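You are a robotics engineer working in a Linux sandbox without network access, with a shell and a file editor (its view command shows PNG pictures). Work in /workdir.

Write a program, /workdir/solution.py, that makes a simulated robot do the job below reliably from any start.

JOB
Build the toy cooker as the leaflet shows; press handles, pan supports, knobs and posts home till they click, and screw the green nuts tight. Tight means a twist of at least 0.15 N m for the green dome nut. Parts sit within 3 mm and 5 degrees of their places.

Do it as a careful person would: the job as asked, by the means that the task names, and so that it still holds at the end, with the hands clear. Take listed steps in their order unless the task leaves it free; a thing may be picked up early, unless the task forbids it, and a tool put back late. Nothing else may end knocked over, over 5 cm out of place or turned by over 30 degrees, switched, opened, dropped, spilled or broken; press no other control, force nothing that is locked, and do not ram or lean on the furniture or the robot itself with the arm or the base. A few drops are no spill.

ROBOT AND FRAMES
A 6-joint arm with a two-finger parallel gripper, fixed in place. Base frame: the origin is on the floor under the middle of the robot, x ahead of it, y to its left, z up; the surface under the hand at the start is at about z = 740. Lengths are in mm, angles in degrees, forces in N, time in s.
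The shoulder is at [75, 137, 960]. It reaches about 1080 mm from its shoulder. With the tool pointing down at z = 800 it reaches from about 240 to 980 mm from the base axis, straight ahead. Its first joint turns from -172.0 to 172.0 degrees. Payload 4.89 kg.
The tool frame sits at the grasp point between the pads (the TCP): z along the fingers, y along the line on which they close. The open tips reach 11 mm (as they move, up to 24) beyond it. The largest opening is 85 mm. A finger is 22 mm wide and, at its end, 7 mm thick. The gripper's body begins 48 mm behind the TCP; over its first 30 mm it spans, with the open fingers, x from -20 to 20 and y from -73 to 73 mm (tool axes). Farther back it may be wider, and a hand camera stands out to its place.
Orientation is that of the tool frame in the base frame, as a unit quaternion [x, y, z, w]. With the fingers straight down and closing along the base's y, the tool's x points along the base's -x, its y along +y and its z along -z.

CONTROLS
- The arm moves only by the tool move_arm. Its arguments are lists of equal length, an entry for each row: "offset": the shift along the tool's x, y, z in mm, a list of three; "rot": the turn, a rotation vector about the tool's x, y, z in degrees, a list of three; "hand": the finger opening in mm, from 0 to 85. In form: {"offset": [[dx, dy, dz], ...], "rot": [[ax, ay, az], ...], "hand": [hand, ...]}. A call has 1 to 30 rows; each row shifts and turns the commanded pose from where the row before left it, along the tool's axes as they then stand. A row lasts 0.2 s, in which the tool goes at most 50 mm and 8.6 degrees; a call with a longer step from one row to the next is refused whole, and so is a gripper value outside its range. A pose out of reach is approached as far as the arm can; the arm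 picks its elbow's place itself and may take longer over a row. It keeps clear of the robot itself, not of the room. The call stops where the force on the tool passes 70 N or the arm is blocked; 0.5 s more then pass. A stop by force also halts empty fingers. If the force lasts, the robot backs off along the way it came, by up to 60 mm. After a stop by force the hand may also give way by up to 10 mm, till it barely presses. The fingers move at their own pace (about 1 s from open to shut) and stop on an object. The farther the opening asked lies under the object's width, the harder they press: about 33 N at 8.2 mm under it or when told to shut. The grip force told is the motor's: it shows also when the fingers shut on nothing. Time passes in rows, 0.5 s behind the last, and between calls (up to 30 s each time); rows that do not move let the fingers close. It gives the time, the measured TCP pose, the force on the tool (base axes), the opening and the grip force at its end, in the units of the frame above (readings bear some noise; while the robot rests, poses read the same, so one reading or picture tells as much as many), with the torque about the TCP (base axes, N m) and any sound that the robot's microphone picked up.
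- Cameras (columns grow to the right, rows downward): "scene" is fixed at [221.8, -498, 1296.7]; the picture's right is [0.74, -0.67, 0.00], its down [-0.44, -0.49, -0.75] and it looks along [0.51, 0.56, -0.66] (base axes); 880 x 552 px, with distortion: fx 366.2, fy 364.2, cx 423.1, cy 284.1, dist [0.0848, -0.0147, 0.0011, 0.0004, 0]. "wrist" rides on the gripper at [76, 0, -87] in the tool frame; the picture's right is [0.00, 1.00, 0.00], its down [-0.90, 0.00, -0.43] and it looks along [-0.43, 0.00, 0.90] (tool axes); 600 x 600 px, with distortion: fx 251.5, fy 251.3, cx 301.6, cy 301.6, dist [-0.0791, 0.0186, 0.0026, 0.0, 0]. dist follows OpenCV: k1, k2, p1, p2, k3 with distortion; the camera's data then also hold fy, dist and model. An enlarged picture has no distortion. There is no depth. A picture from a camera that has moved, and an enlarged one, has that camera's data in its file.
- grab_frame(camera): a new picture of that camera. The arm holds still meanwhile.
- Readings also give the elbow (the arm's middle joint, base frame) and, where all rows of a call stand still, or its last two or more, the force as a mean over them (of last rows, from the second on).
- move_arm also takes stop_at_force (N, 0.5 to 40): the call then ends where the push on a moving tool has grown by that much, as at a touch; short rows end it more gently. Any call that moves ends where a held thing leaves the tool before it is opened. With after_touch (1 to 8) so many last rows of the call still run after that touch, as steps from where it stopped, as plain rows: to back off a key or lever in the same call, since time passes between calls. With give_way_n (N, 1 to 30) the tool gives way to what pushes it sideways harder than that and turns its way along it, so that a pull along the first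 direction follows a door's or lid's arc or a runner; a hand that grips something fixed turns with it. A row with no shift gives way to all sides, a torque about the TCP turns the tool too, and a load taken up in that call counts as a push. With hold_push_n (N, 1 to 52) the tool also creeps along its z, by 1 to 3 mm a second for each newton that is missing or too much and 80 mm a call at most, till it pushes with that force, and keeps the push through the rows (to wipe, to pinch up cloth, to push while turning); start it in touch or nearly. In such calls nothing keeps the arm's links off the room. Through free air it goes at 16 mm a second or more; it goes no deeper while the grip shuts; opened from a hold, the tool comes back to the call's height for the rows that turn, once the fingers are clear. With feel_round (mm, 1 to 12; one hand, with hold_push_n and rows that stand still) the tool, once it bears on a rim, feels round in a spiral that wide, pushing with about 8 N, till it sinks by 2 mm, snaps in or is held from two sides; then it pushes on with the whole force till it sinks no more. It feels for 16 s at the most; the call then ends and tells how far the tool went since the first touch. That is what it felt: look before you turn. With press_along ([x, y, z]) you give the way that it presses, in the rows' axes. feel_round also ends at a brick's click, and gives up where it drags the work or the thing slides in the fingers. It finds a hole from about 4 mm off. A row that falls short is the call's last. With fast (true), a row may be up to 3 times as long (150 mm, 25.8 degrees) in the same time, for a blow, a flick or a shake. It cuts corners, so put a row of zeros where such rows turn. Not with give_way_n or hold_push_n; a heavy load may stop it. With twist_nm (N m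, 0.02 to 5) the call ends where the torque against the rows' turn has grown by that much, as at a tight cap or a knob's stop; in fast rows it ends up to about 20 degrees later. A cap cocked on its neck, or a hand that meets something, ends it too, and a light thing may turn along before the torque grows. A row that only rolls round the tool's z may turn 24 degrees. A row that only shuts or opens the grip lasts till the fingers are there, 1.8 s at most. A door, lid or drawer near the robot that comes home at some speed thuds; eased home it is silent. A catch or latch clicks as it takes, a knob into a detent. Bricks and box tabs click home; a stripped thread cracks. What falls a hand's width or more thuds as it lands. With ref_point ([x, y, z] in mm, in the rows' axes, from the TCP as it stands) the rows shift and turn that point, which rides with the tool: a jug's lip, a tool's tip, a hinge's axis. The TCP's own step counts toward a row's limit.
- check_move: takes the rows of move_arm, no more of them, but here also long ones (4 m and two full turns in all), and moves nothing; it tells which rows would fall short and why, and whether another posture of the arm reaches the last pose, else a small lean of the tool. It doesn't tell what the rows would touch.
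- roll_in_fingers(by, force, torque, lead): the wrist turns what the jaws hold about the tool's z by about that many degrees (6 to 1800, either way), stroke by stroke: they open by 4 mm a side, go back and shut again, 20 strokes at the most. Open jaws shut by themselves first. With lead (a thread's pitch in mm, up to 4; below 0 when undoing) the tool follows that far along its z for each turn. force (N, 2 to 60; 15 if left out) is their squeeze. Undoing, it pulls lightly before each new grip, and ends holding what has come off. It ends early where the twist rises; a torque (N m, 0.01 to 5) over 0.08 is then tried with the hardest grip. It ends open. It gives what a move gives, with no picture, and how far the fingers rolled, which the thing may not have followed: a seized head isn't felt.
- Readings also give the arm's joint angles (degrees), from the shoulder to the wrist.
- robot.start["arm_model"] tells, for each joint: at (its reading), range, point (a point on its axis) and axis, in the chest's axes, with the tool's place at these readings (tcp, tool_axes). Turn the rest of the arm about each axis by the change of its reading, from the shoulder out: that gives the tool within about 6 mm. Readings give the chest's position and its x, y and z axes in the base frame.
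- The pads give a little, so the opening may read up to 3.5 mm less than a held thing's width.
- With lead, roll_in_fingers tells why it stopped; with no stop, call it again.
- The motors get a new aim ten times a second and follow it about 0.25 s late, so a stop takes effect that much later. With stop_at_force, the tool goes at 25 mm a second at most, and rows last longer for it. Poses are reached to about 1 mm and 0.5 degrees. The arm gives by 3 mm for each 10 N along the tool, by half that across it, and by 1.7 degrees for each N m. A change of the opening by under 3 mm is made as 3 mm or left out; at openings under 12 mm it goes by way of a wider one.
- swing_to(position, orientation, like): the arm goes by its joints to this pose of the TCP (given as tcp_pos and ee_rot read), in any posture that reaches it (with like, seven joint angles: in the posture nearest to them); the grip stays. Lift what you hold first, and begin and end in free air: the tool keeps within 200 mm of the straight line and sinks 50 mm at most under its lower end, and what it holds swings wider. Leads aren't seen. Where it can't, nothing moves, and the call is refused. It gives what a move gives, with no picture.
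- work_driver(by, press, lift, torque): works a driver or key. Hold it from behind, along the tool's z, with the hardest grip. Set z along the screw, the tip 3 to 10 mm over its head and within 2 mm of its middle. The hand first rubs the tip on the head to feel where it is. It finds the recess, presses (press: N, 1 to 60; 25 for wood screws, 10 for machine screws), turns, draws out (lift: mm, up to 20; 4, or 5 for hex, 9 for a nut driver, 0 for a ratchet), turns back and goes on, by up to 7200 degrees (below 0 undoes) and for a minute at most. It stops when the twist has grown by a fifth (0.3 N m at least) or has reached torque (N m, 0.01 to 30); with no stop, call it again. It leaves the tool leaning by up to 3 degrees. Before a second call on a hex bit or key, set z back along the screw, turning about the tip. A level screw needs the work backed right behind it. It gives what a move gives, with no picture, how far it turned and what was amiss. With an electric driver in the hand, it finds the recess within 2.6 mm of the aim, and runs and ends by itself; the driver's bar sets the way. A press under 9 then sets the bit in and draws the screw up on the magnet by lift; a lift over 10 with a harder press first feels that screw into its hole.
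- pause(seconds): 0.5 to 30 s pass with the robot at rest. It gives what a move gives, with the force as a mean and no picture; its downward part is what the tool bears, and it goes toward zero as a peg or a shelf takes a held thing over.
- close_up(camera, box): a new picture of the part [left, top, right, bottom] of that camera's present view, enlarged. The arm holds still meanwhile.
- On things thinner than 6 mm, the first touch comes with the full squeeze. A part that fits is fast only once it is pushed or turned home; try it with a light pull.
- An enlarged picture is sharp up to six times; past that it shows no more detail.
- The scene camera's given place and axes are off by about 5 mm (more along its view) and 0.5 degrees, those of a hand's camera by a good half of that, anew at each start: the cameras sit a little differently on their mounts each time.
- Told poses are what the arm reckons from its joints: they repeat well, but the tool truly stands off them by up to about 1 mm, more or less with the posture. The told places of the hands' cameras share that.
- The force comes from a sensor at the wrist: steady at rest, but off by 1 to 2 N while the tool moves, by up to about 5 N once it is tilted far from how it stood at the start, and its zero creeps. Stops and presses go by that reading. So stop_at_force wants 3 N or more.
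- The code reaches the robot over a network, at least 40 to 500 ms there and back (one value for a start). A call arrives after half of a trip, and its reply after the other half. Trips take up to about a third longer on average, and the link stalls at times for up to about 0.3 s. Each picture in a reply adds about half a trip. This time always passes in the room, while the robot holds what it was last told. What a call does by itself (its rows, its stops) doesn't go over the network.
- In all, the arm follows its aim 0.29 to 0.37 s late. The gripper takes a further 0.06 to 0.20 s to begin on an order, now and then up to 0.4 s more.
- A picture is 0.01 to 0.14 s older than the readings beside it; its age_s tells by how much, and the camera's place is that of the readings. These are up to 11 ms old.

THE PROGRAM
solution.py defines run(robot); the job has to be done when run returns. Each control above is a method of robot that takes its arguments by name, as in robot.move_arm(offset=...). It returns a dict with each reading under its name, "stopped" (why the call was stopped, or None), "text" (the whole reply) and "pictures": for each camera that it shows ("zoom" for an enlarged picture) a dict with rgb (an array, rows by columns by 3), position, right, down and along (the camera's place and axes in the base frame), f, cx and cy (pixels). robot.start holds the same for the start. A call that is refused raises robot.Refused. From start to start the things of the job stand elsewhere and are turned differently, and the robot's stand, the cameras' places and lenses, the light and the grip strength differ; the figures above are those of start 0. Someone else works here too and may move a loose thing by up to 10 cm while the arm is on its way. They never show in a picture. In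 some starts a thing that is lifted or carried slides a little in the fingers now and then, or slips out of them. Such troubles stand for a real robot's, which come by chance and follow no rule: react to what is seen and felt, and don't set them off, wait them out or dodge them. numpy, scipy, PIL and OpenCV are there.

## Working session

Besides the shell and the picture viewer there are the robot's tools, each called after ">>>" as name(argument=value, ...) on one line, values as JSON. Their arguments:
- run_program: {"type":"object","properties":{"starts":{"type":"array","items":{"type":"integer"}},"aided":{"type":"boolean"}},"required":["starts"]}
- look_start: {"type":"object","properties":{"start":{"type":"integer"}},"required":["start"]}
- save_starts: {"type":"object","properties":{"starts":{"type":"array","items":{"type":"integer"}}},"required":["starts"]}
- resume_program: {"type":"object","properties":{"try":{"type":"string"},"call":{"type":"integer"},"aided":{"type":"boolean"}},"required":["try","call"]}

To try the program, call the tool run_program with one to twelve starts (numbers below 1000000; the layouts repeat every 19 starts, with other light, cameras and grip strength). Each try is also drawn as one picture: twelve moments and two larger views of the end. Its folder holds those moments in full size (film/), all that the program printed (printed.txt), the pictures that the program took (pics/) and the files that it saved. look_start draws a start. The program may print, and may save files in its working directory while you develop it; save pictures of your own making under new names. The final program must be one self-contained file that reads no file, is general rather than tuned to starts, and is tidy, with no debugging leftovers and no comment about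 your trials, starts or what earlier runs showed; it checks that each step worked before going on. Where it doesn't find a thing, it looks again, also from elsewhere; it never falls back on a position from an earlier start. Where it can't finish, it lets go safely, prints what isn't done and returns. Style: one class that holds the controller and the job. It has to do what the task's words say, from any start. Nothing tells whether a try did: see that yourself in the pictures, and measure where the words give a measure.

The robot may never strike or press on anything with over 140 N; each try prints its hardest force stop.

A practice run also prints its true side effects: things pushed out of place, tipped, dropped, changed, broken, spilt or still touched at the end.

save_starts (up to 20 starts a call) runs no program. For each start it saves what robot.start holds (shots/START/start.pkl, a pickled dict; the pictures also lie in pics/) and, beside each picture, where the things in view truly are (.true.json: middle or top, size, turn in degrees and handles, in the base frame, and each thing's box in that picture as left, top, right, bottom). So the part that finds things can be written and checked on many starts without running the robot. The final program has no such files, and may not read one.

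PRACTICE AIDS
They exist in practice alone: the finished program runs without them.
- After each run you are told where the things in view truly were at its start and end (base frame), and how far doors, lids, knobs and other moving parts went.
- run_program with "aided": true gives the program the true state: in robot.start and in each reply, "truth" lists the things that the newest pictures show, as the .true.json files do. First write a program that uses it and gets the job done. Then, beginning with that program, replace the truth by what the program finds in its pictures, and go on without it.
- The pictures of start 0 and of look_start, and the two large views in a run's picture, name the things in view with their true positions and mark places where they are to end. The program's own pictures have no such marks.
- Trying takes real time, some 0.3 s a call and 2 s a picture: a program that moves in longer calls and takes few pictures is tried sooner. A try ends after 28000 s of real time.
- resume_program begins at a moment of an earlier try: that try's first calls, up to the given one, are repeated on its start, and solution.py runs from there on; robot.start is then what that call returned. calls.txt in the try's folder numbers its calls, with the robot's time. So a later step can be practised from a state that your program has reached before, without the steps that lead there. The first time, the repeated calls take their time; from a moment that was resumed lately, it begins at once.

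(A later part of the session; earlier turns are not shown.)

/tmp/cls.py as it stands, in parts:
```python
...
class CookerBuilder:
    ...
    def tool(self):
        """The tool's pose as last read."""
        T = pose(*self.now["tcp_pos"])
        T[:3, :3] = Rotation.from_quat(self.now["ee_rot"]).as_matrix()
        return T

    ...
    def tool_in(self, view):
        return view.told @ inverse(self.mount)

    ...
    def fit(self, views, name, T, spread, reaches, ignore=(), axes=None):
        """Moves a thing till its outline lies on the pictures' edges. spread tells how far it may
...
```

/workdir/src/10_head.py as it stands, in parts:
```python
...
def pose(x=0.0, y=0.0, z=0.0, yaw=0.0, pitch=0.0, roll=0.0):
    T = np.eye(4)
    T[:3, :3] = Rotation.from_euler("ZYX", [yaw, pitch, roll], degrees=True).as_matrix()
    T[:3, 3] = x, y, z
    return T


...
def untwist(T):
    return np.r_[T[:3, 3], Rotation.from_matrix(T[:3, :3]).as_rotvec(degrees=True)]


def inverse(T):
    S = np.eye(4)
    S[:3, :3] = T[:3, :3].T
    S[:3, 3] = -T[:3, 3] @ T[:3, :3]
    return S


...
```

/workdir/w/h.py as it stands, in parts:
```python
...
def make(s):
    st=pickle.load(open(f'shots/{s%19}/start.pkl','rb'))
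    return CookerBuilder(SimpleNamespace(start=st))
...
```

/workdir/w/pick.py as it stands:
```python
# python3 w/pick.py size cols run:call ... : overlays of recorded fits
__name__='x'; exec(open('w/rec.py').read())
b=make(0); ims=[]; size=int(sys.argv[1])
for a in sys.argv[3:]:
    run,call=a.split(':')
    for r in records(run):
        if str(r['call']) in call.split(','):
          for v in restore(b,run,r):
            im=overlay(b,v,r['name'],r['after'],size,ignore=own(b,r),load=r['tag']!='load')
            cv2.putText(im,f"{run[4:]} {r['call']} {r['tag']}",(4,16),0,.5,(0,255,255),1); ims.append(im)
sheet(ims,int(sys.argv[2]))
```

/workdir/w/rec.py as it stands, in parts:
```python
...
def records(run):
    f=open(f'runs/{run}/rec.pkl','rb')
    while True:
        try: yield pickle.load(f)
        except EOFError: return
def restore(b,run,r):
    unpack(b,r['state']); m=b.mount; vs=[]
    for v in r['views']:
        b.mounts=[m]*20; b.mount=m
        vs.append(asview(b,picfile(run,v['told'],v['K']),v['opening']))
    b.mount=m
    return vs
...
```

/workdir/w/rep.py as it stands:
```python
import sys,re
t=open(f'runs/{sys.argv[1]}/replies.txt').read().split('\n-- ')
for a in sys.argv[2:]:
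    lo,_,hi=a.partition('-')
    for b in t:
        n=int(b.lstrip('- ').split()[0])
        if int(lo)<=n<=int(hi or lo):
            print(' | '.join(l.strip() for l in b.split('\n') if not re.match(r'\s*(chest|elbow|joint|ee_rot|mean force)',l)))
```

```bash
cd /workdir; grep -H SETBACK runs/018_*/log.txt | grep -v start35 | cut -c10-120; for s in 33 34 26; do echo == $s; awk '/===== 12 panel/,/===== 13/' runs/018_start$s/log.txt | grep -vE "shows|locate" | cut -c1-200 | sed 's/array//g; s/  */ /g' | head -42; done
```

```text
start22/log.txt:[95 207] SETBACK the red handle did not come between the fingers as meant
start24/log.txt:[361 824] SETBACK the rail slipped out of the fingers
start25/log.txt:[168 370] SETBACK the ring slipped out of the fingers
start26/log.txt:[145 327] SETBACK the ring slipped out of the fingers
start26/log.txt:[221 502] SETBACK the support slipped out of the fingers
start26/log.txt:[374 815] SETBACK the panel is not where it was
start26/log.txt:[476 996] SETBACK the panel did not go into its seat
start26/log.txt:[576 1266] SETBACK the nut is not screwed home
start26/log.txt:[626 1520] SETBACK the nut is not in sight
start26/log.txt:[640 1544] SETBACK the nut is not in sight
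start26/log.txt:[654 1573] SETBACK the nut is not in sight
start26/log.txt:[668 1600] SETBACK the nut is not in sight
start26/log.txt:[682 1627] SETBACK the nut is not in sight
start26/log.txt:[696 1655] SETBACK the nut is not in sight
start26/log.txt:[710 1683] SETBACK the nut is not in sight
start26/log.txt:[724 1711] SETBACK the nut is not in sight
start29/log.txt:[137 370] SETBACK the ring slipped out of the fingers
start29/log.txt:[490 1433] SETBACK the nut is not screwed home
start30/log.txt:[51 138] SETBACK the spout is not where it was
start30/log.txt:[403 1002] SETBACK the nut did not come between the fingers as meant
start33/log.txt:[339 714] SETBACK the panel does not sit as it should
start34/log.txt:[373 857] SETBACK the panel does not sit as it should
start34/log.txt:[494 1093] SETBACK the panel does not sit as it should
start34/log.txt:[545 1215] SETBACK the panel does not sit as it should
start34/log.txt:[602 1328] SETBACK something is in the way
== 33
[306 639] ===== 12 panel
[309 647] look panel [0.49 0.55 0. 0. 0. 0.04] share 0.95
[313 655] grip panel lean 0 skew 0 off [-0. 0. 1.02] width 4.8 force 26.1 [0.1, -0.3, -0.1]
[317 663] load panel (([-0.2, -0. , 0.1, -0.1, -0.1, -0.1]), 0.97, 146, 166) (([-0.2, -0. , 0.2, -0.1, -0.3, -0.1]), 0.96, 144, 166)
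[318 663] body [ 0.39 0.23 -0.02 0. 0. 0.01] share 0.85
[324 672] above off [-0.49 -0.25 93.35 -0.09 0.21 -0.26] F [1.2, 0.5, -0.9] M [-0.05, 0.2, 0.01] w 4.8 clicks 8 
[325 675] down off [-0.38 -0.51 82.48 -0.18 0.13 -0.1 ] F [0.0, -0.6, -0.5] M [0.11, -0.02, 0.04] w 4.8 clicks 8 
[326 681] further off [-0.66 -0.1 -0.72 -0.18 0.13 -0.1 ] F [0.7, -0.3, -0.1] M [0.08, 0.07, 0.04] w 4.8 clicks 8 stopped in row 24: the force o
[327 683] pressed off [-0.65 0.1 -0.72 -0.18 0.13 -0.1 ] F [-0.9, -0.2, 7.1] M [0.05, 0.16, 0.04] w 4.8 clicks 8 
[339 714] sits panel [0.52 0.08 0.72] share 0.53 -2 720
[339 714] SETBACK the panel does not sit as it should
[353 740] seek panel [(0.5, [808.0, 64.0, 801.0]), (0.27, [673.0, 228.0, 801.0]), (0.2, [807.0, 65.0, 801.0]), (0.2, [686.0, -146.0, 744.0])]
[361 758] examine panel [(0.67, 288, 1.0), (0.75, 286, 1.0), (0.1, 173, 0.95), (0.26, -168, -0.94), (0.28, 21, 0.62), (0.04, -337, 1.0), (0.04, -339, 1.0), (0.07, -597, -0.01), (0.06, -586, -0.01)]
[361 758] found panel [811.02 63.15 800.54] rest 0 tilt 2.2 z 59.4 share 0.66 body False
[364 766] look panel [-1.47 -3.29 0. 0. 0. 0.03] share 0.91
[368 774] grip panel lean 0 skew 0 off [-0.46 -0. -0.23] width 4.8 force 26.4 [0.7, 0.8, 0.5]
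[371 779] load panel (([-0.1, 0.1, 0.1, -0.1, -0.1, -0.1]), 0.96, 145, 165) (([-1.1, 0.2, -3.6, 0. , -1.2, -0.1]), 0.97, 151, 167)
[372 779] body [ 0.13 0.52 -0.03 0. 0. 0.03] share 0.86
[380 791] above off [ 0.58 0.21 93.33 0.06 0.05 -0.24] F [1.0, 0.5, -1.0] M [-0.05, 0.15, 0.02] w 4.8 clicks 8 
[381 794] down off [ 0.47 -0.08 82.63 0.06 0.05 -0.24] F [-0.1, 0.4, -0.6] M [-0.03, -0.03, 0.04] w 4.8 clicks 8 
[382 799] further off [ 0.63 0.42 0.09 0.05 -0.11 -0.24] F [0.3, 1.2, 0.4] M [-0.18, 0.03, 0.02] w 4.8 clicks 8 stopped in row 24: the force o
[383 801] pressed off [ 0.64 0.52 0.09 0.05 -0.11 -0.24] F [-1.2, 1.3, 8.5] M [-0.18, 0.14, 0.04] w 4.8 clicks 8 
[395 832] sits panel [0.07 0.05 0.25] share 0.59 1 715
[395 832] ===== 13 rail
== 34
[345 787] ===== 12 panel
[348 796] look panel [0.48 0.61 0. 0. 0. 0.05] share 0.95
[352 805] grip panel lean 0 skew 0 off [ 0.31 0. -0.23] width 4.8 force 28.6 [-0.7, 0.2, 0.7]
[356 814] load panel (([-0.4, -0.1, 0.3, -0. , -0.3, -0.2]), 0.91, 148, 170) (([-0.1, -0.1, 0.8, -0. , -0.7, -0.2]), 0.92, 150, 170)
[357 814] body [-0.05 -0.37 0.23 0. 0. -0. ] share 0.82
[359 820] above off [ 0.03 -0.14 93.79 -0.01 -0.13 0.06] F [-0.5, 0.3, -0.4] M [0.0, -0.1, 0.02] w 4.8 clicks 8 
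[360 822] down off [-0.19 -0.1 82.29 -0.01 -0.13 0.06] F [-0.1, 0.3, -0.4] M [0.0, -0.03, 0.04] w 4.8 clicks 8 
[361 828] further off [-0.88 0.31 -0.54 -0.1 -0.06 0.06] F [0.7, 2.0, 5.0] M [-0.14, -0.03, 0.03] w 4.8 clicks 8 
[362 830] pressed off [-0.74 0.42 -0.53 -0.26 -0.09 0.06] F [-0.9, 0.3, 7.0] M [-0.02, 0.03, 0.04] w 4.8 clicks 8 
[373 857] sits panel [0.19 0.21 0.13] share 0.52 -45 711
[373 857] SETBACK the panel does not sit as it should
[387 883] seek panel [(0.5, [683.0, -174.0, 801.0]), (0.29, [592.0, -315.0, 801.0]), (0.2, [683.0, -174.0, 801.0]), (0.2, [669.0, -404.0, 744.0]), (0.19, [728.0, -220.0, 740.0])]
[396 909] examine panel [(0.74, 231, 1.0), (0.74, 227, 1.0), (0.11, -654, -0.65), (0.07, -778, -0.81), (0.06, -733, -0.06), (0.05, -909, 1.0), (0.06, -891, 1.0), (0.07, -908, -0.02), (0.08, -939, -0.0
[396 909] found panel [ 678.74 -173.61 800.69] rest 0 tilt 2.4 z 60.0 share 0.72 body False
[399 920] look panel [3.64 3.84 0. 0. 0. 0.24] share 0.64
[404 931] grip panel lean 0 skew 0 off [-0.5 -0. 0.41] width 4.8 force 28.5 [0.3, -0.3, 0.0]
[407 936] load panel (([-0. , -0.1, 0.1, -0. , -0.2, -0.2]), 0.0, 158, 168) (([ 0.1, 0.2, -4.4, 0.1, -0.9, -0.2]), 0.0, 165, 175)
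[408 936] body [0.27 0.18 0.07 0. 0. 0. ] share 0.82
[411 942] above off [ 0.01 0.23 94.05 0.09 -0.07 -0.12] F [-0.2, 0.1, -0.7] M [-0.02, -0.06, 0.04] w 4.8 clicks 8 
[412 944] down off [ 0.02 0.07 88.99 0.07 0.09 -0.12] F [-0.5, -0.9, -1.1] M [-0.14, -0.02, 0.03] w 4.8 clicks 8 stopped in row 6: the force on
[414 946] load panel (([-0. , -0.1, 0.1, -0. , -0.2, -0.2]), 0.0, 134, 168) (([ 0.1, 0.2, -4.5, 0.1, -0.7, -0.2]), 0.0, 135, 173)
[418 953] above off [ 0.14 -0.08 93.71 0.12 -0.23 -0.12] F [-0.6, -0.4, -0.7] M [-0.09, 0.04, 0.06] w 4.8 clicks 8 
[419 955] down off [ 0.4 -0.34 88.12 0.16 0.02 -0.12] F [0.4, -1.6, -1.1] M [-0.11, 0.04, -0.04] w 4.8 clicks 8 stopped in row 6: the force on
[421 957] load panel (([-0. , -0.1, 0.2, -0. , -0.2, -0.2]), 0.0, 131, 169) (([ 0.1, 0.2, -4.5, 0.1, -0.8, -0.2]), 0.0, 134, 174)
[429 970] above off [-0.6 0.14 93.53 -0. 0. 0.14] F [-2.0, -8.0, 0.7] M [-0.44, 0.02, -0.05] w 5.2 clicks 8 
[430 972] down off [-0.92 0.42 92.5 0.11 0.34 0.3 ] F [-0.3, 0.1, -1.1] M [-0.06, -0.05, 0.01] w 4.8 clicks 8 stopped in row 3: the force on
[432 973] load panel (([-0. , -0.1, 0.1, -0. , -0.1, -0.1]), 0.0, 131, 169) (([-0. , -0.1, 0.8, -0. , -0.9, -0.2]), 0.0, 131, 167)
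[439 985] above off [ 1.52 0.3 93.64 0.05 -0.32 0.14] F [-0.4, 0.1, -1.1] M [-0.01, -0.08, 0.02] w 4.8 clicks 8 
[440 988] down off [ 1.9 0.42 83.14 0.05 -0.32 0.14] F [-0.8, -1.8, 0.7] M [0.02, -0.04, 0.03] w 4.8 clicks 8 
[441 992] further off [ 3.17 0.7 15.24 0.05 -0.32 0.14] F [-0.7, -2.3, -2.1] M [-0.1, 0.04, 0.04] w 4.8 clicks 8 stopped in row 19: the force o
[443 995] load panel (([-0. , -0.1, 0.2, -0. , -0.2, -0.2]), 0.0, 131, 169) (([-0. , -0.1, 0.7, -0. , -0.8, -0.2]), 0.0, 135, 167)
[446 1001] above off [-0.06 -1.16 93.75 0.09 -0.07 0.14] F [-0.7, -0.6, -0.6] M [-0.1, 0.02, 0.07] w 4.8 clicks 8 
[447 1003] down off [-0.73 -1.92 87.88 -0.19 0.71 -0.37] F [-0.4, -0.2, -0.1] M [-0.04, -0.05, 0.03] w 4.8 clicks 8 stopped in row 6: the force on
[449 1005] load panel (([-0. , -0.1, 0.1, -0. , -0.1, -0.2]), 0.0, 145, 169) (([ 0.1, 0.2, -4.5, 0.1, -0.9, -0.3]), 0.0, 143, 175)
[457 1018] above off [ 0.59 0.95 94.24 0.05 -0.32 0.14] F [0.0, 0.4, -1.0] M [-0.04, -0.01, 0.03] w 4.8 clicks 8 
[458 1021] down off [ 2. 0.55 84.47 0.14 -0.39 0.14] F [0.0, 0.0, -0.4] M [0.0, 0.01, 0.01] w 4.8 clicks 8 stopped in row 10: the force o
[459 1024] further off [ 2.89 0.61 35.24 0.05 -0.32 0.14] F [-0.4, -0.9, -1.6] M [0.0, -0.07, -0.01] w 4.8 clicks 8 stopped in row 15: the force o
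[461 1027] load panel (([-0. , -0.1, 0.2, -0. , -0.2, -0.1]), 0.0, 143, 169) (([-0. , -0.1, 0.7, -0. , -0.8, -0.2]), 0.0, 139, 167)
[469 1040] above off [-2.21 -0.22 93.06 0.14 0.18 -0.28] F [-3.7, -11.1, 2.9] M [-0.45, 0.11, 0.04] w 4.8 clicks 8 
[470 1042] down off [-2.35 -0.36 90.32 0.16 0.6 -0.28] F [-0.5, -0.8, -0.1] M [-0.02, -0.05, 0.01] w 4.8 clicks 8 stopped in row 5: the force on
[472 1044] load panel (([ 0. , -0.1, 0.1, -0. , -0.1, -0.1]), 0.0, 129, 169) (([-0. , -0.1, 0.9, -0. , -0.8, -0.2]), 0.0, 127, 167)
[480 1057] above off [ 2.58 -0.25 93.84 0.25 -0.04 -0.28] F [-0.1, 0.1, -1.1] M [0.02, -0.03, 0.02] w 4.8 clicks 8 
== 26
[371 808] ===== 12 panel
[374 815] look panel [-3.26 2.5 0. 0. 0. -0.08] share 0.00
[374 815] SETBACK the panel is not where it was
[388 840] seek panel [(0.5, [516.0, -371.0, 743.0]), (0.26, [515.0, -219.0, 799.0]), (0.24, [731.0, -287.0, 799.0]), (0.2, [532.0, -176.0, 799.0]), (0.2, [516.0, -371.0, 743.0])]
[398 864] examine panel [(0.92, 501, 1.0), (0.92, 501, 1.0), (0.09, -644, -0.34), (0.08, -661, -0.66), (0.14, -773, 0.23), (0.11, -553, 1.0), (0.11, -543, 1.0), (0.12, -725, 0.03), (0.15, -676, -0.03)
[398 864] found panel [ 515.43 -369.27 744.2 ] rest 0 tilt 0.2 z 5.1 share 0.83 block False
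[400 869] look panel [ 0.23 0.78 -0. -0. -0. -0.04] share 0.96
[404 877] grip panel lean 0 skew 0 off [-0.36 -0. 0.04] width 4.9 force 26.3 [-0.4, 0.4, 0.4]
[408 886] load panel (([-0. , 0. , 0. , 0. , -0.1, -0.1]), 0.0, 123, 141) (([-0.8, 0. , 0.6, 0. , -0.6, -0.1]), 0.97, 133, 139)
[409 886] body [0.56 0.25 0.09 0. 0. 0.24] share 0.93
[412 892] above off [-0.17 0.23 93.22 0.3 0.37 -0.02] F [-0.4, -0.3, -0.8] M [0.07, -0.05, -0.02] w 4.9 clicks 8 
[413 895] down off [ 0.83 0.43 82.29 0.43 0.18 -0.02] F [0.6, -1.4, 0.5] M [0.02, 0.02, -0.01] w 4.9 clicks 8 
[414 897] further off [ 1.27 0.65 78.87 0.32 -0.05 -0.02] F [0.3, -2.2, -1.8] M [-0.21, -0.05, -0.02] w 4.9 clicks 8 stopped in row 4: the force on
[416 898] load panel (([ 0. , 0. , 0.1, 0. , -0.1, -0.1]), 0.0, 119, 141) (([-0.8, 0. , 0.7, 0. , -0.8, -0.1]), 0.97, 135, 139)
[424 911] above off [-0.36 -0.8 93.74 -0.32 0.05 -0.02] F [-0.1, 0.1, -1.2] M [0.0, -0.01, 0.0] w 4.9 clicks 8 
[425 913] down off [-1.01 -1. 87.43 -0.28 0.37 -0.02] F [0.1, -0.4, -0.7] M [0.09, 0.04, -0.01] w 4.9 clicks 8 stopped in row 7: the force on
[427 915] load panel (([ 0. , 0.1, 0. , 0. , -0.1, -0.1]), 0.0, 119, 141) (([-0.9, 0.1, 0.5, 0. , -0.5, -0.1]), 0.96, 130, 138)
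[428 917] above off [-1.11 -0.06 94.41 -0.02 -0.16 -0.02] F [-0.3, -0.3, -1.2] M [0.07, -0.04, -0.01] w 4.9 clicks 8 
[429 919] down off [-0.72 0.48 87.1 0.02 0.16 -0.02] F [0.1, -0.3, -1.0] M [0.07, 0.01, -0.03] w 4.9 clicks 8 stopped in row 7: the force on
[431 921] load panel (([-0. , 0. , 0. , 0. , -0.1, -0.1]), 0.0, 113, 141) (([ 1.2, -0.1, 8.7, -0. , 1.6, -0. ]), 0.97, 135, 139)
[434 926] above off [ 0.77 -0.17 93.5 0.02 0.16 -0.08] F [-0.4, -0.4, -0.8] M [0.09, -0.04, -0.02] w 4.9 clicks 8 
[435 929] down off [ 1.55 0.29 83.18 0.27 0.21 -0.02] F [0.1, -0.3, -1.0] M [0.11, 0.03, -0.01] w 4.9 clicks 8 stopped in row 10: the force o
[436 931] further off [ 3.59 0.98 76.96 0.37 -0.3 -0.02] F [0.3, -3.8, -1.4] M [-0.11, -0.04, -0.01] w 4.9 clicks 8 stopped in row 4: the force on
[438 933] load panel (([-0. , 0. , -0.1, 0. , 0.1, -0.1]), 0.0, 92, 140) (([-0. , 0. , 2.8, -0. , 12.1, 0.1]), 0.92, 123, 139)
[445 944] above off [-0.18 -0.78 93.71 0.18 -0.11 -0.1 ] F [0.0, 0.2, -1.5] M [0.0, 0.0, 0.0] w 4.9 clicks 8 
[446 947] down off [-0.13 -0.59 82.61 0.18 -0.11 -0.1 ] F [0.1, 0.5, -0.9] M [-0.03, 0.03, -0.01] w 4.9 clicks 8 
[447 948] further off [-1.98 -0.55 76.39 0.1 0.4 -0.2 ] F [-1.8, 3.4, -1.2] M [0.11, 0.01, -0.07] w 4.9 clicks 8 stopped in row 4: the force on
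[449 950] load panel (([ 0.2, 0.2, 0.1, 0. , -0.3, -0.3]), 0.86, 134, 162) (([ 0.6, 0. , 4.7, 0. , -0.1, -0.2]), 0.98, 159, 161)
[457 962] above off [-0.74 0.26 93.88 -0.3 0.03 -0.34] F [-0.3, 0.8, -1.2] M [-0.09, -0.03, 0.0] w 4.9 clicks 8 
[458 965] down off [ 0.26 0.32 84.44 -0.33 -0.13 -0.34] F [-0.2, 0.2, -0.3] M [-0.1, -0.06, 0.01] w 4.9 clicks 8 stopped in row 10: the force o
[459 967] further off [-2.1 0.19 75.57 -0.39 0.53 -0.35] F [-0.3, 2.6, -2.7] M [0.22, 0.12, -0.01] w 4.9 clicks 8 stopped in row 5: the force on
[461 968] load panel (([ 0.3, -0.1, 0. , -0. , -0.2, 0.2]), 0.72, 98, 162) (([ 0.7, -0.1, 2.2, -0. , -10.7, 0.2]), 0.98, 159, 161)
[465 975] above off [-2.09 0.76 94.1 0.39 -0.04 0.03] F [-0.1, 0.1, -1.1] M [0.01, 0.0, -0.01] w 4.9 clicks 8 
[466 978] down off [-1.76 0.46 82.4 0.39 -0.04 0.03] F [0.3, -0.2, -1.0] M [0.06, 0.04, 0.01] w 4.9 clicks 8 
[467 980] further off [ 1.13 0.03 77.66 0.37 -0.78 0.03] F [1.2, -3.7, -1.6] M [-0.3, -0.1, -0.03] w 4.9 clicks 8 stopped in row 4: the force on
[469 982] load panel (([-0.2, -0.1, -0.1, -0. , 0.1, -0. ]), 0.94, 140, 152) (([-0.6, -0.1, -0.7, -0. , 1.2, -0. ]), 0.98, 147, 153)
[471 985] above off [ 2.58 -0.31 94.01 -0.44 -0.11 0.06] F [-0.2, -0.2, -1.1] M [0.07, -0.02, -0.01] w 4.9 clicks 8 
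[472 988] down off [ 3.19 -0.7 82.51 -0.44 -0.11 0.06] F [-0.1, -0.3, -1.2] M [0.07, -0.01, -0.01] w 4.9 clicks 8 
[473 991] further off [ 0.97 -1.06 43.27 -0.31 0.28 0.06] F [0.4, 2.9, -1.8] M [0.28, -0.03, -0.01] w 4.9 clicks 8 stopped in row 12: the force o
[475 994] load panel (([ 0.2, -0.2, -0.1, -0. , 0.2, 0.1]), 0.96, 147, 155) (([ 0. , -0.2, -0.4, -0. , 0.6, 0.1]), 0.97, 149, 155)
[476 996] SETBACK the panel did not go into its seat
[478 998] load panel (([ 0. , -0. , -0.1, -0. , 0.1, 0.1]), 0.95, 141, 153) (([-0.1, -0. , -0.2, -0. , 0.4, 0. ]), 0.96, 144, 154)
```

```bash
cd /workdir; for r in runs/01[678]_*; do echo -n "${r#runs/} "; awk '/===== 12 panel/,/===== 13/' $r/log.txt | grep -E "above off|SETBACK|sits" | awk '/above/{printf "A"} /SETBACK/{printf "S"} /sits/{printf "(%s %s %s)", $(NF-2),$(NF-1),$NF}'; echo -n "  | ";  awk '/===== 13 rail/,/===== 14/' $r/log.txt | grep -E "above off|SETBACK|sits" | awk '/above/{printf "A"} /SETBACK/{printf "S"} /sits/{printf "(%s %s %s)", $(NF-2),$(NF-1),$NF}'; echo; done; python3 w/pick.py 400 4 018_start34:373,356,407 018_start26:374,408
```

```text
016_start0 A(] share 0.24)(FAIL sits panel)  | A(0.45] share 1.00)
016_start1 SA(0.54] share 0.32)  | A(0.41] share 0.98)
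016_start17 A(0.23] share 0.00)(FAIL sits panel)  | A(0.42] share 0.94)
016_start2 A(0.36] share 0.73)  | A(0.18] share 0.99)
016_start4 A(] share 0.98)  | A(0.48] share 1.00)
016_start8 A(0.12] share 0.00)(FAIL sits panel)  | A(0.67] share 0.98)
017_start10 AAA(0.45 118 656)  | SSSS
017_start3   | 
017_start5 A(0.60 101 665)  | SSA(1.00 275 275)
017_start6 A(0.47 27 727)  | SA(1.00 271 271)
017_start7 AAAAAAAA(0.80 276 712)  | SA(0.95 288 294)
017_start9   | 
018_start22 A(0.61 33 695)  | A(1.00 271 271)
018_start24 A(0.72 177 707)  | SA(1.00 287 287)
018_start25 A(0.64 70 718)  | AA(1.00 307 307)
018_start26 SAAAAAAAASAA(0.31 253 693)  | A(1.00 288 288)
018_start28 A(0.70 129 643)  | A(0.98 282 290)
018_start29 A(0.68 104 664)  | A(1.00 301 305)
018_start30 A(0.59 3 715)  | A(1.00 280 280)
018_start31 A(0.62 24 724)  | A(1.00 275 277)
018_start32 A(0.62 19 687)  | A(0.93 273 279)
018_start33 A(0.53 -2 720)SA(0.59 1 715)  | A(1.00 307 307)
018_start34 A(0.52 -45 711)SAAAAAAAA(0.53 -38 700)SA(0.56 -16 714)SAASAAAAAAAA(0.31 181 693)  | AA(1.00 294 296)
018_start35   | 
```

View /workdir/w/a.png

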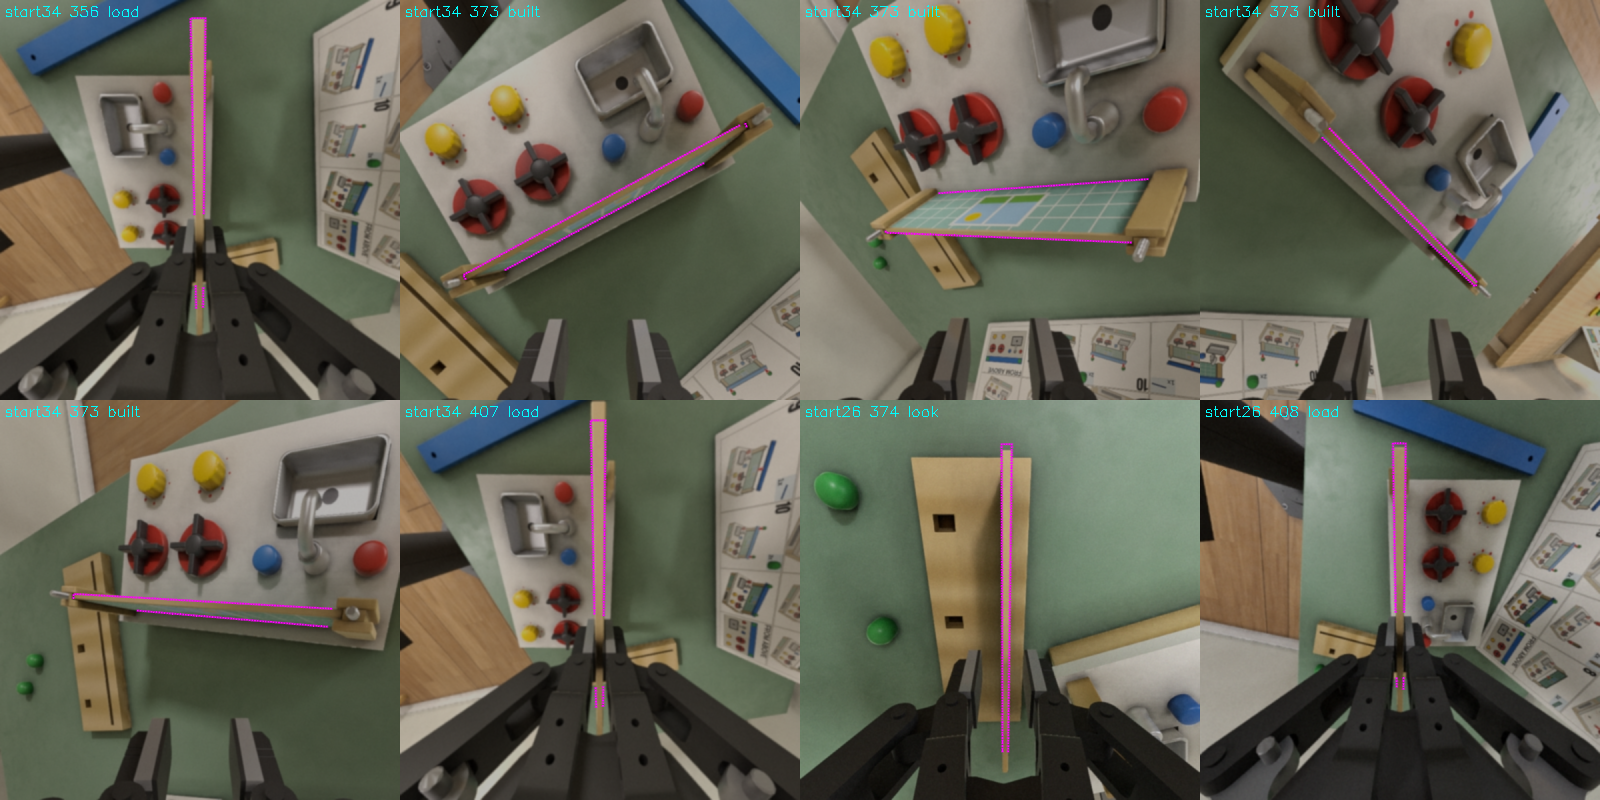

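```bash
cd /workdir; f(){ awk -v a=$2 -v b=$3 '{n=substr($1,2)+0} n>=a&&n<=b' runs/$1/log.txt | grep -vE "shows|locate" | cut -c1-190 | sed 's/array//g; s/  */ /g'; echo; }; f 018_start22 84 130; f 018_start30 47 76; f 018_start30 392 440; f 018_start29 459 480; python3 w/rec.py 018_start22,018_start30 look handle,spout,nut 4 400
```

```text
[87 186] sits spout [0.49 1.76 1.42] share 0.71 215 317
[87 186] ===== 2 red handle
[90 197] look red handle [0.41 0.45 0. 0. 0. 0.14] share 1.00
[93 204] grip red handle lean 0 skew 0 off [ 0.07 -0. 0.17] width 13.5 force 0.0 [-0.8, -0.3, 0.4]
[95 207] SETBACK the red handle did not come between the fingers as meant
[109 230] seek support [(0.69, [766.0, -498.0, 740.0]), (0.18, [676.0, 42.0, 800.0])]
[120 265] examine support [(0.92, 984, 1.0), (0.92, 983, 1.0), (0.92, 984, 1.0), (0.86, 846, -1.0), (0.92, 981, 1.0), (0.92, 982, 1.0)]
[120 265] found support [ 765.36 -497.24 740.24] rest 0 tilt 0.3 z -0.6 share 0.85 None False
[120 265] seek red handle [(0.83, [508.0, -392.0, 752.0]), (0.53, [524.0, -374.0, 752.0]), (0.5, [531.0, -318.0, 740.0]), (0.16, [532.0, -398.0, 752.0])]

[48 126] sits sink [1.08 1.39 2.37] share 0.82 233 315
[48 126] ===== 1 spout
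[51 138] look spout [-1.29 -0.21 -0. -0. -0. -0.29] share 0.35
[51 138] SETBACK the spout is not where it was
[65 168] seek support [(0.74, [884.0, -138.0, 740.0]), (0.71, [884.0, -244.0, 740.0]), (0.18, [1164.0, 410.0, 740.0])]
[75 198] examine support [(0.98, 1078, 1.0), (0.98, 1077, 1.0), (0.91, 905, -1.0), (0.98, 1077, 1.0), (0.98, 1078, 1.0), (0.98, 1076, 1.0)]
[75 198] found support [ 883.83 -137.41 739.97] rest 0 tilt 0.1 z -0.1 share 0.96 None False
[75 198] seek support [(0.71, [884.0, -244.0, 740.0]), (0.19, [666.0, 84.0, 800.0]), (0.18, [1164.0, 410.0, 740.0])]

[395 979] sits rail [0.34 0.52 0.75] share 1.00 280 280
[395 979] ===== 14 nut
[398 990] look nut [ 2.37 0.57 0. 0. 0. -0.99] share 0.99
[401 998] grip nut lean -12 skew 0 off [ 0.12 0. -0.75] width 15.9 force 0.1 [-0.2, 0.7, 0.1]
[403 1002] SETBACK the nut did not come between the fingers as meant
[417 1032] seek nut [(0.69, [982.0, -264.0, 753.0]), (0.65, [998.0, -282.0, 753.0]), (0.5, [969.0, -324.0, 740.0]), (0.39, [972.0, -286.0, 753.0])]
[427 1071] examine nut [(0.59, 188, 0.01), (1.0, 632, 1.0), (1.0, 632, 1.0), (1.0, 632, 1.0), (1.0, 632, 1.0), (1.0, 632, 1.0), (0.73, 335, 0.02), (0.66, 275, 0.02)]
[427 1071] found nut [ 993.21 -270.98 739.97] rest 0 tilt 3.3 z 1.5 share 0.99 None False
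[430 1087] look nut [1.06 0.4 0. 0. 0. 0.31] share 0.94
[434 1097] grip nut lean -21 skew 0 off [-0.06 0. 0.55] width 25.9 force 35.6 [-0.6, 1.0, -0.5]
[438 1105] load nut (([ 0.3, -0.1, 1. , -0.1, -0.8, -0. ]), 0.71, 49, 173) (([-0.1, -0.1, 1.4, -0.1, 1.9, 0. ]), 0.74, 66, 174)
[440 1110] laid -0.6295089013217421 stopped in row 11: the force on the tool changed by as much as was asked; the commanded pose now lies on the row's line, as far along as the tool got [-0.

[460 1345] grip nut lean -12 skew 0 off [-0.04 -0. -0.64] width 25.2 force 28.8 [-0.5, -0.4, -0.7]
[464 1353] load nut (([-0.4, 0.1, 1. , 0.1, -0.6, 0. ]), 0.74, 106, 160) (([-0.8, 0.1, 1.4, 0. , -0.1, 0. ]), 0.77, 117, 161)
[466 1359] laid -0.797571227940125 stopped in row 10: the force on the tool changed by as much as was asked; the commanded pose now lies on the row's line, as far along as the tool got [-0.6
[470 1366] look nut [ 0.56 0.98 0. 0. -0. 1.37] share 0.99
[474 1377] grip nut lean 0 skew 0 off [ 0.16 -0. -0.07] width 25.2 force 25.5 [-0.6, -1.1, -0.3]
[478 1386] load nut (([-0.2, -2.4, 0.4, 0. , -0. , 0. ]), 0.18, -38, 190) (([-3.4, 0.2, -0.6, -0. , 2.1, 0. ]), 0.68, 70, 168)
[479 1386] body [ 0.03 -0.77 0.03 0. 0. 0.02] share 1.00

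16
```

View /workdir/w/a.png

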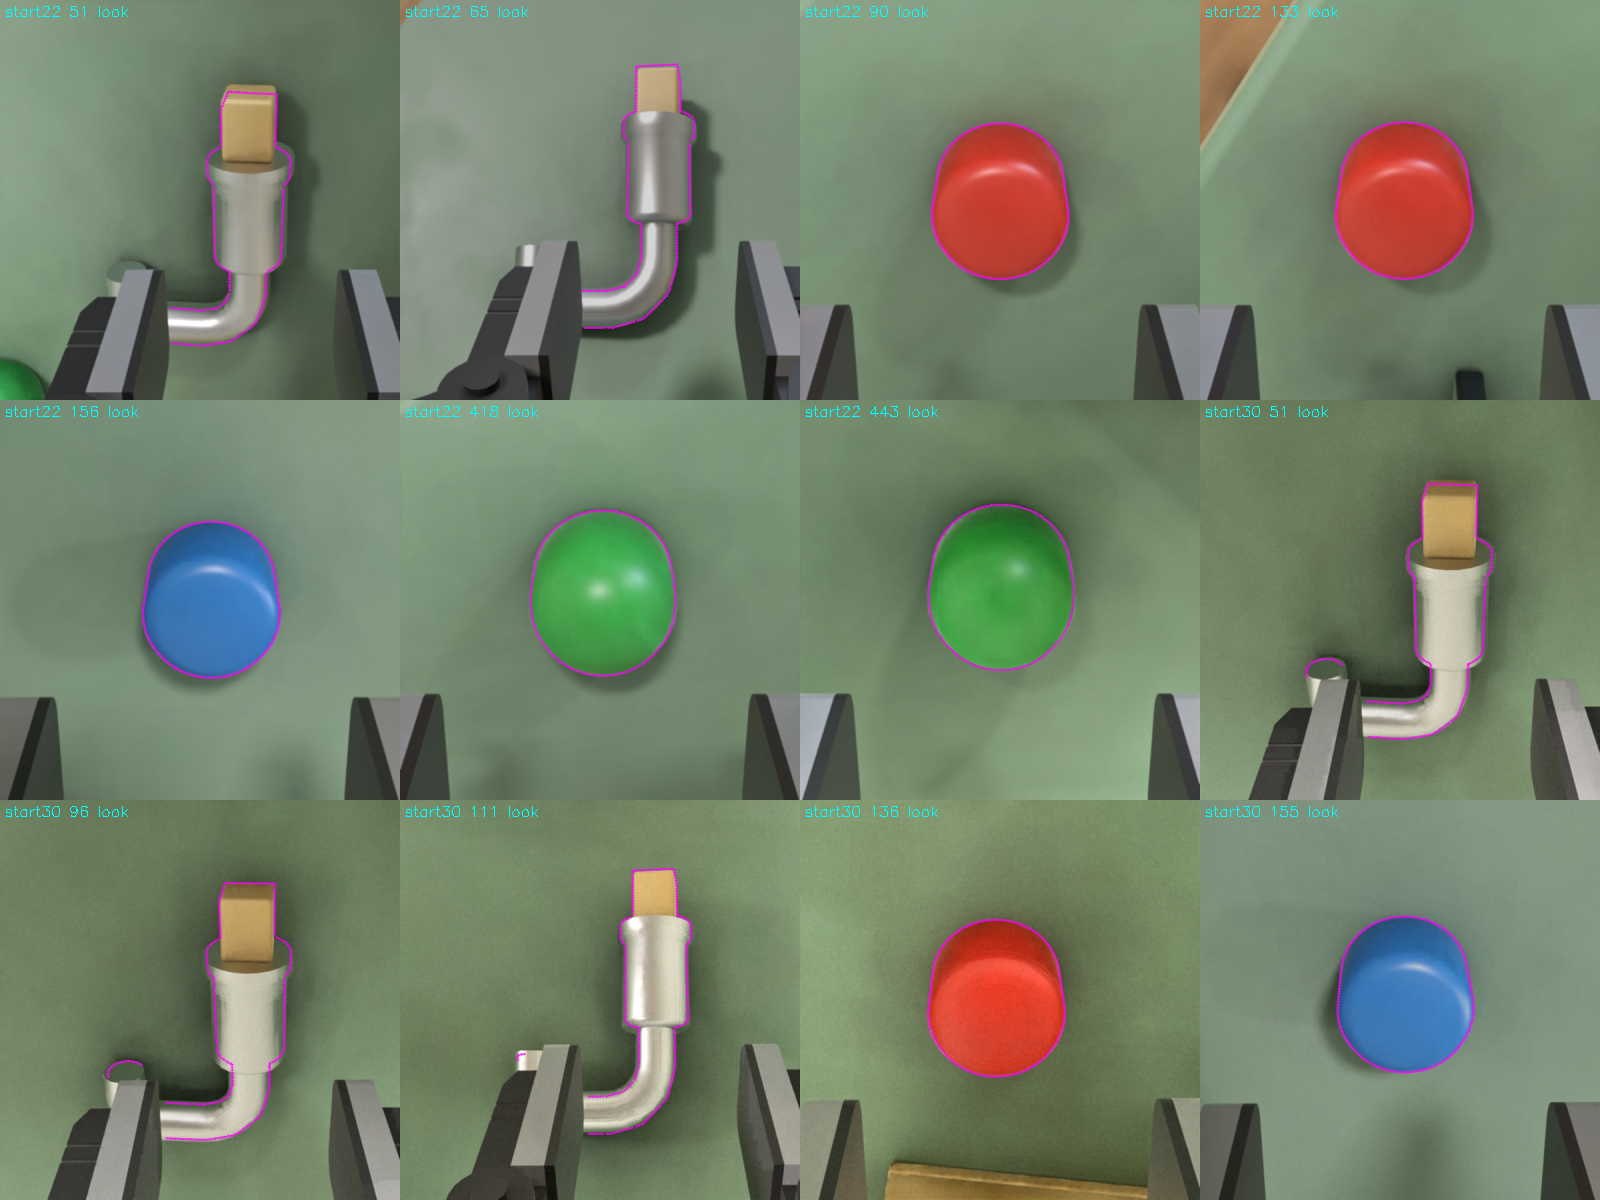

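```bash
cd /workdir; cat > w/t_x.py <<'E'
__name__='x'; exec(open('w/rec.py').read())
b=make(0)
for name in ('panel','rail','nut'):
  out=[]
  for run in sorted(glob.glob('runs/01[68]_*')):
    run=run[5:]
    r=next((r for r in records(run) if r['tag']=='load' and r['name']==name),None)
    if not r: continue
    v,=restore(b,run,r); tool=b.tool_in(v); T=r['before']; pads=tool@pose(z=18)
    f=max((b.fit([v],name,pads@pose(x)@inverse(pads)@T,[3,1,0,.7,0,1.5],(5,2.5,1.2,.7),axes=pads) for x in (0,-5,5)),key=lambda f:f.worth+f.share*f.points)
    g=max((b.fit([v],name,pads@pose(pitch=x)@inverse(pads)@T,[0,1,0,.7,3,1.5],(5,2.5,1.2,.7),axes=pads) for x in (0,-2,2)),key=lambda f:f.worth+f.share*f.points)
    u=lambda f:untwist(inverse(pads)@f.pose@inverse(T)@pads)
    out.append('%s x%.1f(%.2f) p%.1f(%.2f)'%(run[9:],u(f)[0],f.share,u(g)[4],g.share))
  print(name,' | '.join(out))
E
python3 w/t_x.py
```

```text
panel 0 x0.1(0.87) p1.6(0.09) | 1 x0.0(0.86) p-2.2(0.11) | 17 x0.1(0.86) p0.2(0.84) | 2 x-0.1(0.85) p-2.1(0.12) | 4 x0.1(0.91) p0.9(0.29) | 8 x0.1(0.98) p1.1(0.07) | 22 x-0.6(0.89) p-2.0(0.10) | 24 x-0.6(0.93) p-1.9(0.13) | 25 x0.3(0.97) p1.5(0.08) | 26 x-1.1(0.97) p-2.0(0.10) | 28 x0.1(0.87) p1.8(0.09) | 29 x-0.5(0.72) p-2.0(0.11) | 30 x-0.2(0.96) p-1.5(0.07) | 31 x-0.2(0.90) p-1.8(0.10) | 32 x-0.3(0.95) p-1.2(0.91) | 33 x-0.3(0.97) p-0.9(0.81) | 34 x-0.6(0.92) p-1.7(0.13)
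rail 0 x0.4(0.47) p-0.3(0.16) | 1 x0.5(0.56) p-0.1(0.18) | 17 x0.5(0.56) p0.1(0.22) | 2 x0.5(0.53) p-0.1(0.18) | 4 x0.1(0.88) p-0.7(0.12) | 8 x0.4(0.58) p-0.3(0.18) | 22 x-0.2(0.95) p-1.5(0.34) | 24 x0.6(0.57) p-0.2(0.21) | 25 x1.0(0.57) p-0.2(0.20) | 26 x0.1(0.46) p0.6(0.20) | 28 x-0.2(0.58) p-0.6(0.17) | 29 x-0.1(0.75) p-0.2(0.12) | 30 x0.1(0.56) p-0.0(0.16) | 31 x0.8(0.54) p-0.5(0.17) | 32 x0.7(0.74) p-0.5(0.19) | 33 x0.4(0.53) p-0.6(0.24) | 34 x0.2(0.55) p-0.2(0.26)
nut 0 x-0.3(0.81) p-3.1(0.56) | 1 x-0.6(0.97) p2.8(0.33) | 17 x-0.3(0.64) p-0.8(0.52) | 2 x-0.2(0.70) p-2.2(0.63) | 4 x-0.2(0.59) p-1.3(0.27) | 8 x0.1(0.60) p-2.0(0.29) | 22 x-0.1(0.90) p0.7(0.56) | 24 x-0.6(0.82) p-3.5(0.42) | 25 x-0.1(0.86) p2.1(0.55) | 26 x-0.2(0.62) p-2.9(0.40) | 28 x-0.5(0.83) p-3.0(0.47) | 29 x-0.7(0.83) p-3.7(0.24) | 30 x1.1(0.64) p-1.3(0.26) | 31 x-0.2(0.70) p-1.7(0.51) | 32 x0.3(0.72) p2.1(0.35) | 33 x-0.4(0.79) p-2.9(0.51) | 34 x-0.4(0.67) p-3.7(0.54)
```

```bash
cd /workdir; grep -H -B1 "slipped" runs/01[1-68]_*/log.txt | cut -c6-130 | sed 's/array//g; s/  */ /g' | grep -v "^--" | grep slipped; echo; grep -H -E "DROPPED|NOT DONE" runs/017_*/log.txt | cut -c10-90 | awk '/DROPPED/{n=$4; if($5=="handle")n="handle"; c[n]++; last=n} /NOT DONE/{f[last]++} END{for(k in c)print k,c[k],f[k]+0}'
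```

```text
018_start24/log.txt:[361 824] SETBACK the rail slipped out of the fingers
018_start25/log.txt:[168 370] SETBACK the ring slipped out of the fingers
018_start26/log.txt:[145 327] SETBACK the ring slipped out of the fingers
018_start26/log.txt:[221 502] SETBACK the support slipped out of the fingers
018_start29/log.txt:[137 370] SETBACK the ring slipped out of the fingers

nut 3 1
sink 6 2
rail 4 1
ring 7 0
spout 4 2
support 6 4
knob 6 1
post 4 2
handle 8 5
```

```bash
cd /workdir; grep -l "left the tool" runs/*/replies.txt | tr '\n' ' '; echo; f(){ awk -v a=$2 -v b=$3 '{n=substr($1,2)+0} n>=a&&n<=b' runs/$1/log.txt | grep -E "grip|SETBACK|found|load|above" | cut -c1-130 | sed 's/array//g; s/  */ /g'; echo; }; f 018_start24 352 390; f 018_start25 160 200; f 018_start26 138 175; f 018_start26 210 255; f 018_start29 130 170; python3 w/rep.py 018_start25 167-168 | cut -c1-420;  python3 w/rep.py 018_start26 144-145 220-221| cut -c1-420
```

```text
runs/012_start17/replies.txt runs/017_start5/replies.txt runs/017_start9/replies.txt runs/018_start24/replies.txt runs/018_start25/replies.txt runs/018_start26/replies.txt runs/018_start29/replies.txt 
[359 819] grip rail lean 0 skew 0 off [ 0.46 -0. -0.08] width 34.0 force 29.6 [0.2, -0.1, 0.7]
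[361 824] SETBACK the rail slipped out of the fingers
[387 887] found rail [630.1 206.89 740.31] rest 0 tilt 0.0 z -0.2 share 0.97 None False

[166 366] grip ring lean 0 skew 0 off [ 0.61 -0. -0.74] width 55.6 force 21.3 [-1.1, -0.2, 0.6]
[168 370] SETBACK the ring slipped out of the fingers
[194 438] found ring [650.56 473.16 740.31] rest 0 tilt 0.3 z -0.3 share 0.99 None False

[143 322] grip ring lean 0 skew 0 off [-0.33 0. -1.55] width 56.0 force 24.6 [-0.2, 0.0, 0.2]
[145 327] SETBACK the ring slipped out of the fingers
[171 393] found ring [485.93 93.57 745. ] rest 0 tilt 12.7 z 5.9 share 1.0 None False

[215 489] grip support lean 0 skew 0 off [-0.15 -0. -0.43] width 29.5 force 26.7 [0.1, -0.1, 0.5]
[219 499] load support (([ 1.1, 0.1, 1.8, -0. , 0.1, -0. ]), 0.8, 199, 251) (([-0.6, 0.2, 4.3, 0. , 0. , -0. ]), 
[221 502] SETBACK the support slipped out of the fingers
[246 554] found support [ 586.98 -125.69 810.08] rest 0 tilt 1.6 z 71.0 share 0.87 body True

[135 362] grip ring lean 0 skew 0 off [ 0.4 0. -0.12] width 55.1 force 31.8 [-0.1, -0.4, 0.0]
[137 370] SETBACK the ring slipped out of the fingers
[163 438] found ring [ 774.23 -111.06 800.22] rest 0 tilt 0.3 z 58.9 share 0.89 body False
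[170 460] grip ring lean 0 skew 0 off [-0.17 -0. 0.04] width 55.6 force 26.5 [-0.3, 0.1, -0.5]

167 move_arm {'offset': [0.0, 0.0, -30.0], 'rot': 3, 'hand': 46.0, 'stop_at_force': 25} | time: 367.8 | tcp_pos: [647.4, 481.4, 792.6] | wrist_force: [-0.5, -0.2, -0.1] | wrist_torque: [0.02, -0.08, 0.03] | grip_width: 55.6 | gripper_force: 21.3
168 move_arm {'offset': [3.0, -560.3, -83.3], 'rot': 21, 'hand': 46.0} | time: 369.6 | tcp_pos: [676.1, 402.9, 804.8] | wrist_force: [-0.8, 0.0, -0.3] | wrist_torque: [-0.01, -0.13, 0.02] | grip_width: 46.4 | gripper_force: 0.0 | stopped in row 4: the held thing left the tool; the commanded pose is now the measured one
144 move_arm {'offset': [0.0, 0.0, -30.0], 'rot': 3, 'hand': 46.0, 'stop_at_force': 25} | time: 324.9 | tcp_pos: [442.6, 133.9, 790.5] | wrist_force: [-0.5, 0.0, -0.7] | wrist_torque: [0.02, -0.05, -0.01] | grip_width: 56.0 | gripper_force: 24.4
145 move_arm {'offset': [-273.2, -67.0, -82.4], 'rot': 12, 'hand': 46.0} | time: 327.1 | tcp_pos: [523.5, 41.6, 873.7] | wrist_force: [0.3, 0.5, -0.8] | wrist_torque: [-0.06, 0.05, 0.0] | grip_width: 46.4 | gripper_force: 0.1 | stopped in row 6: the held thing left the tool; the commanded pose is now the measured one
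220 grab_frame {'camera': 'wrist'} | taken
221 move_arm {'offset': [0.5, -0.2, 15.8], 'rot': 4, 'hand': 20.0, 'stop_at_force': 10} | time: 501.8 | tcp_pos: [585.5, -125.2, 851.8] | wrist_force: [0.4, 0.0, 0.1] | wrist_torque: [0.01, 0.07, -0.03] | grip_width: 16.0 | gripper_force: 0.5 | stopped in row 4: the held thing left the tool; the commanded pose is now the measured one
```

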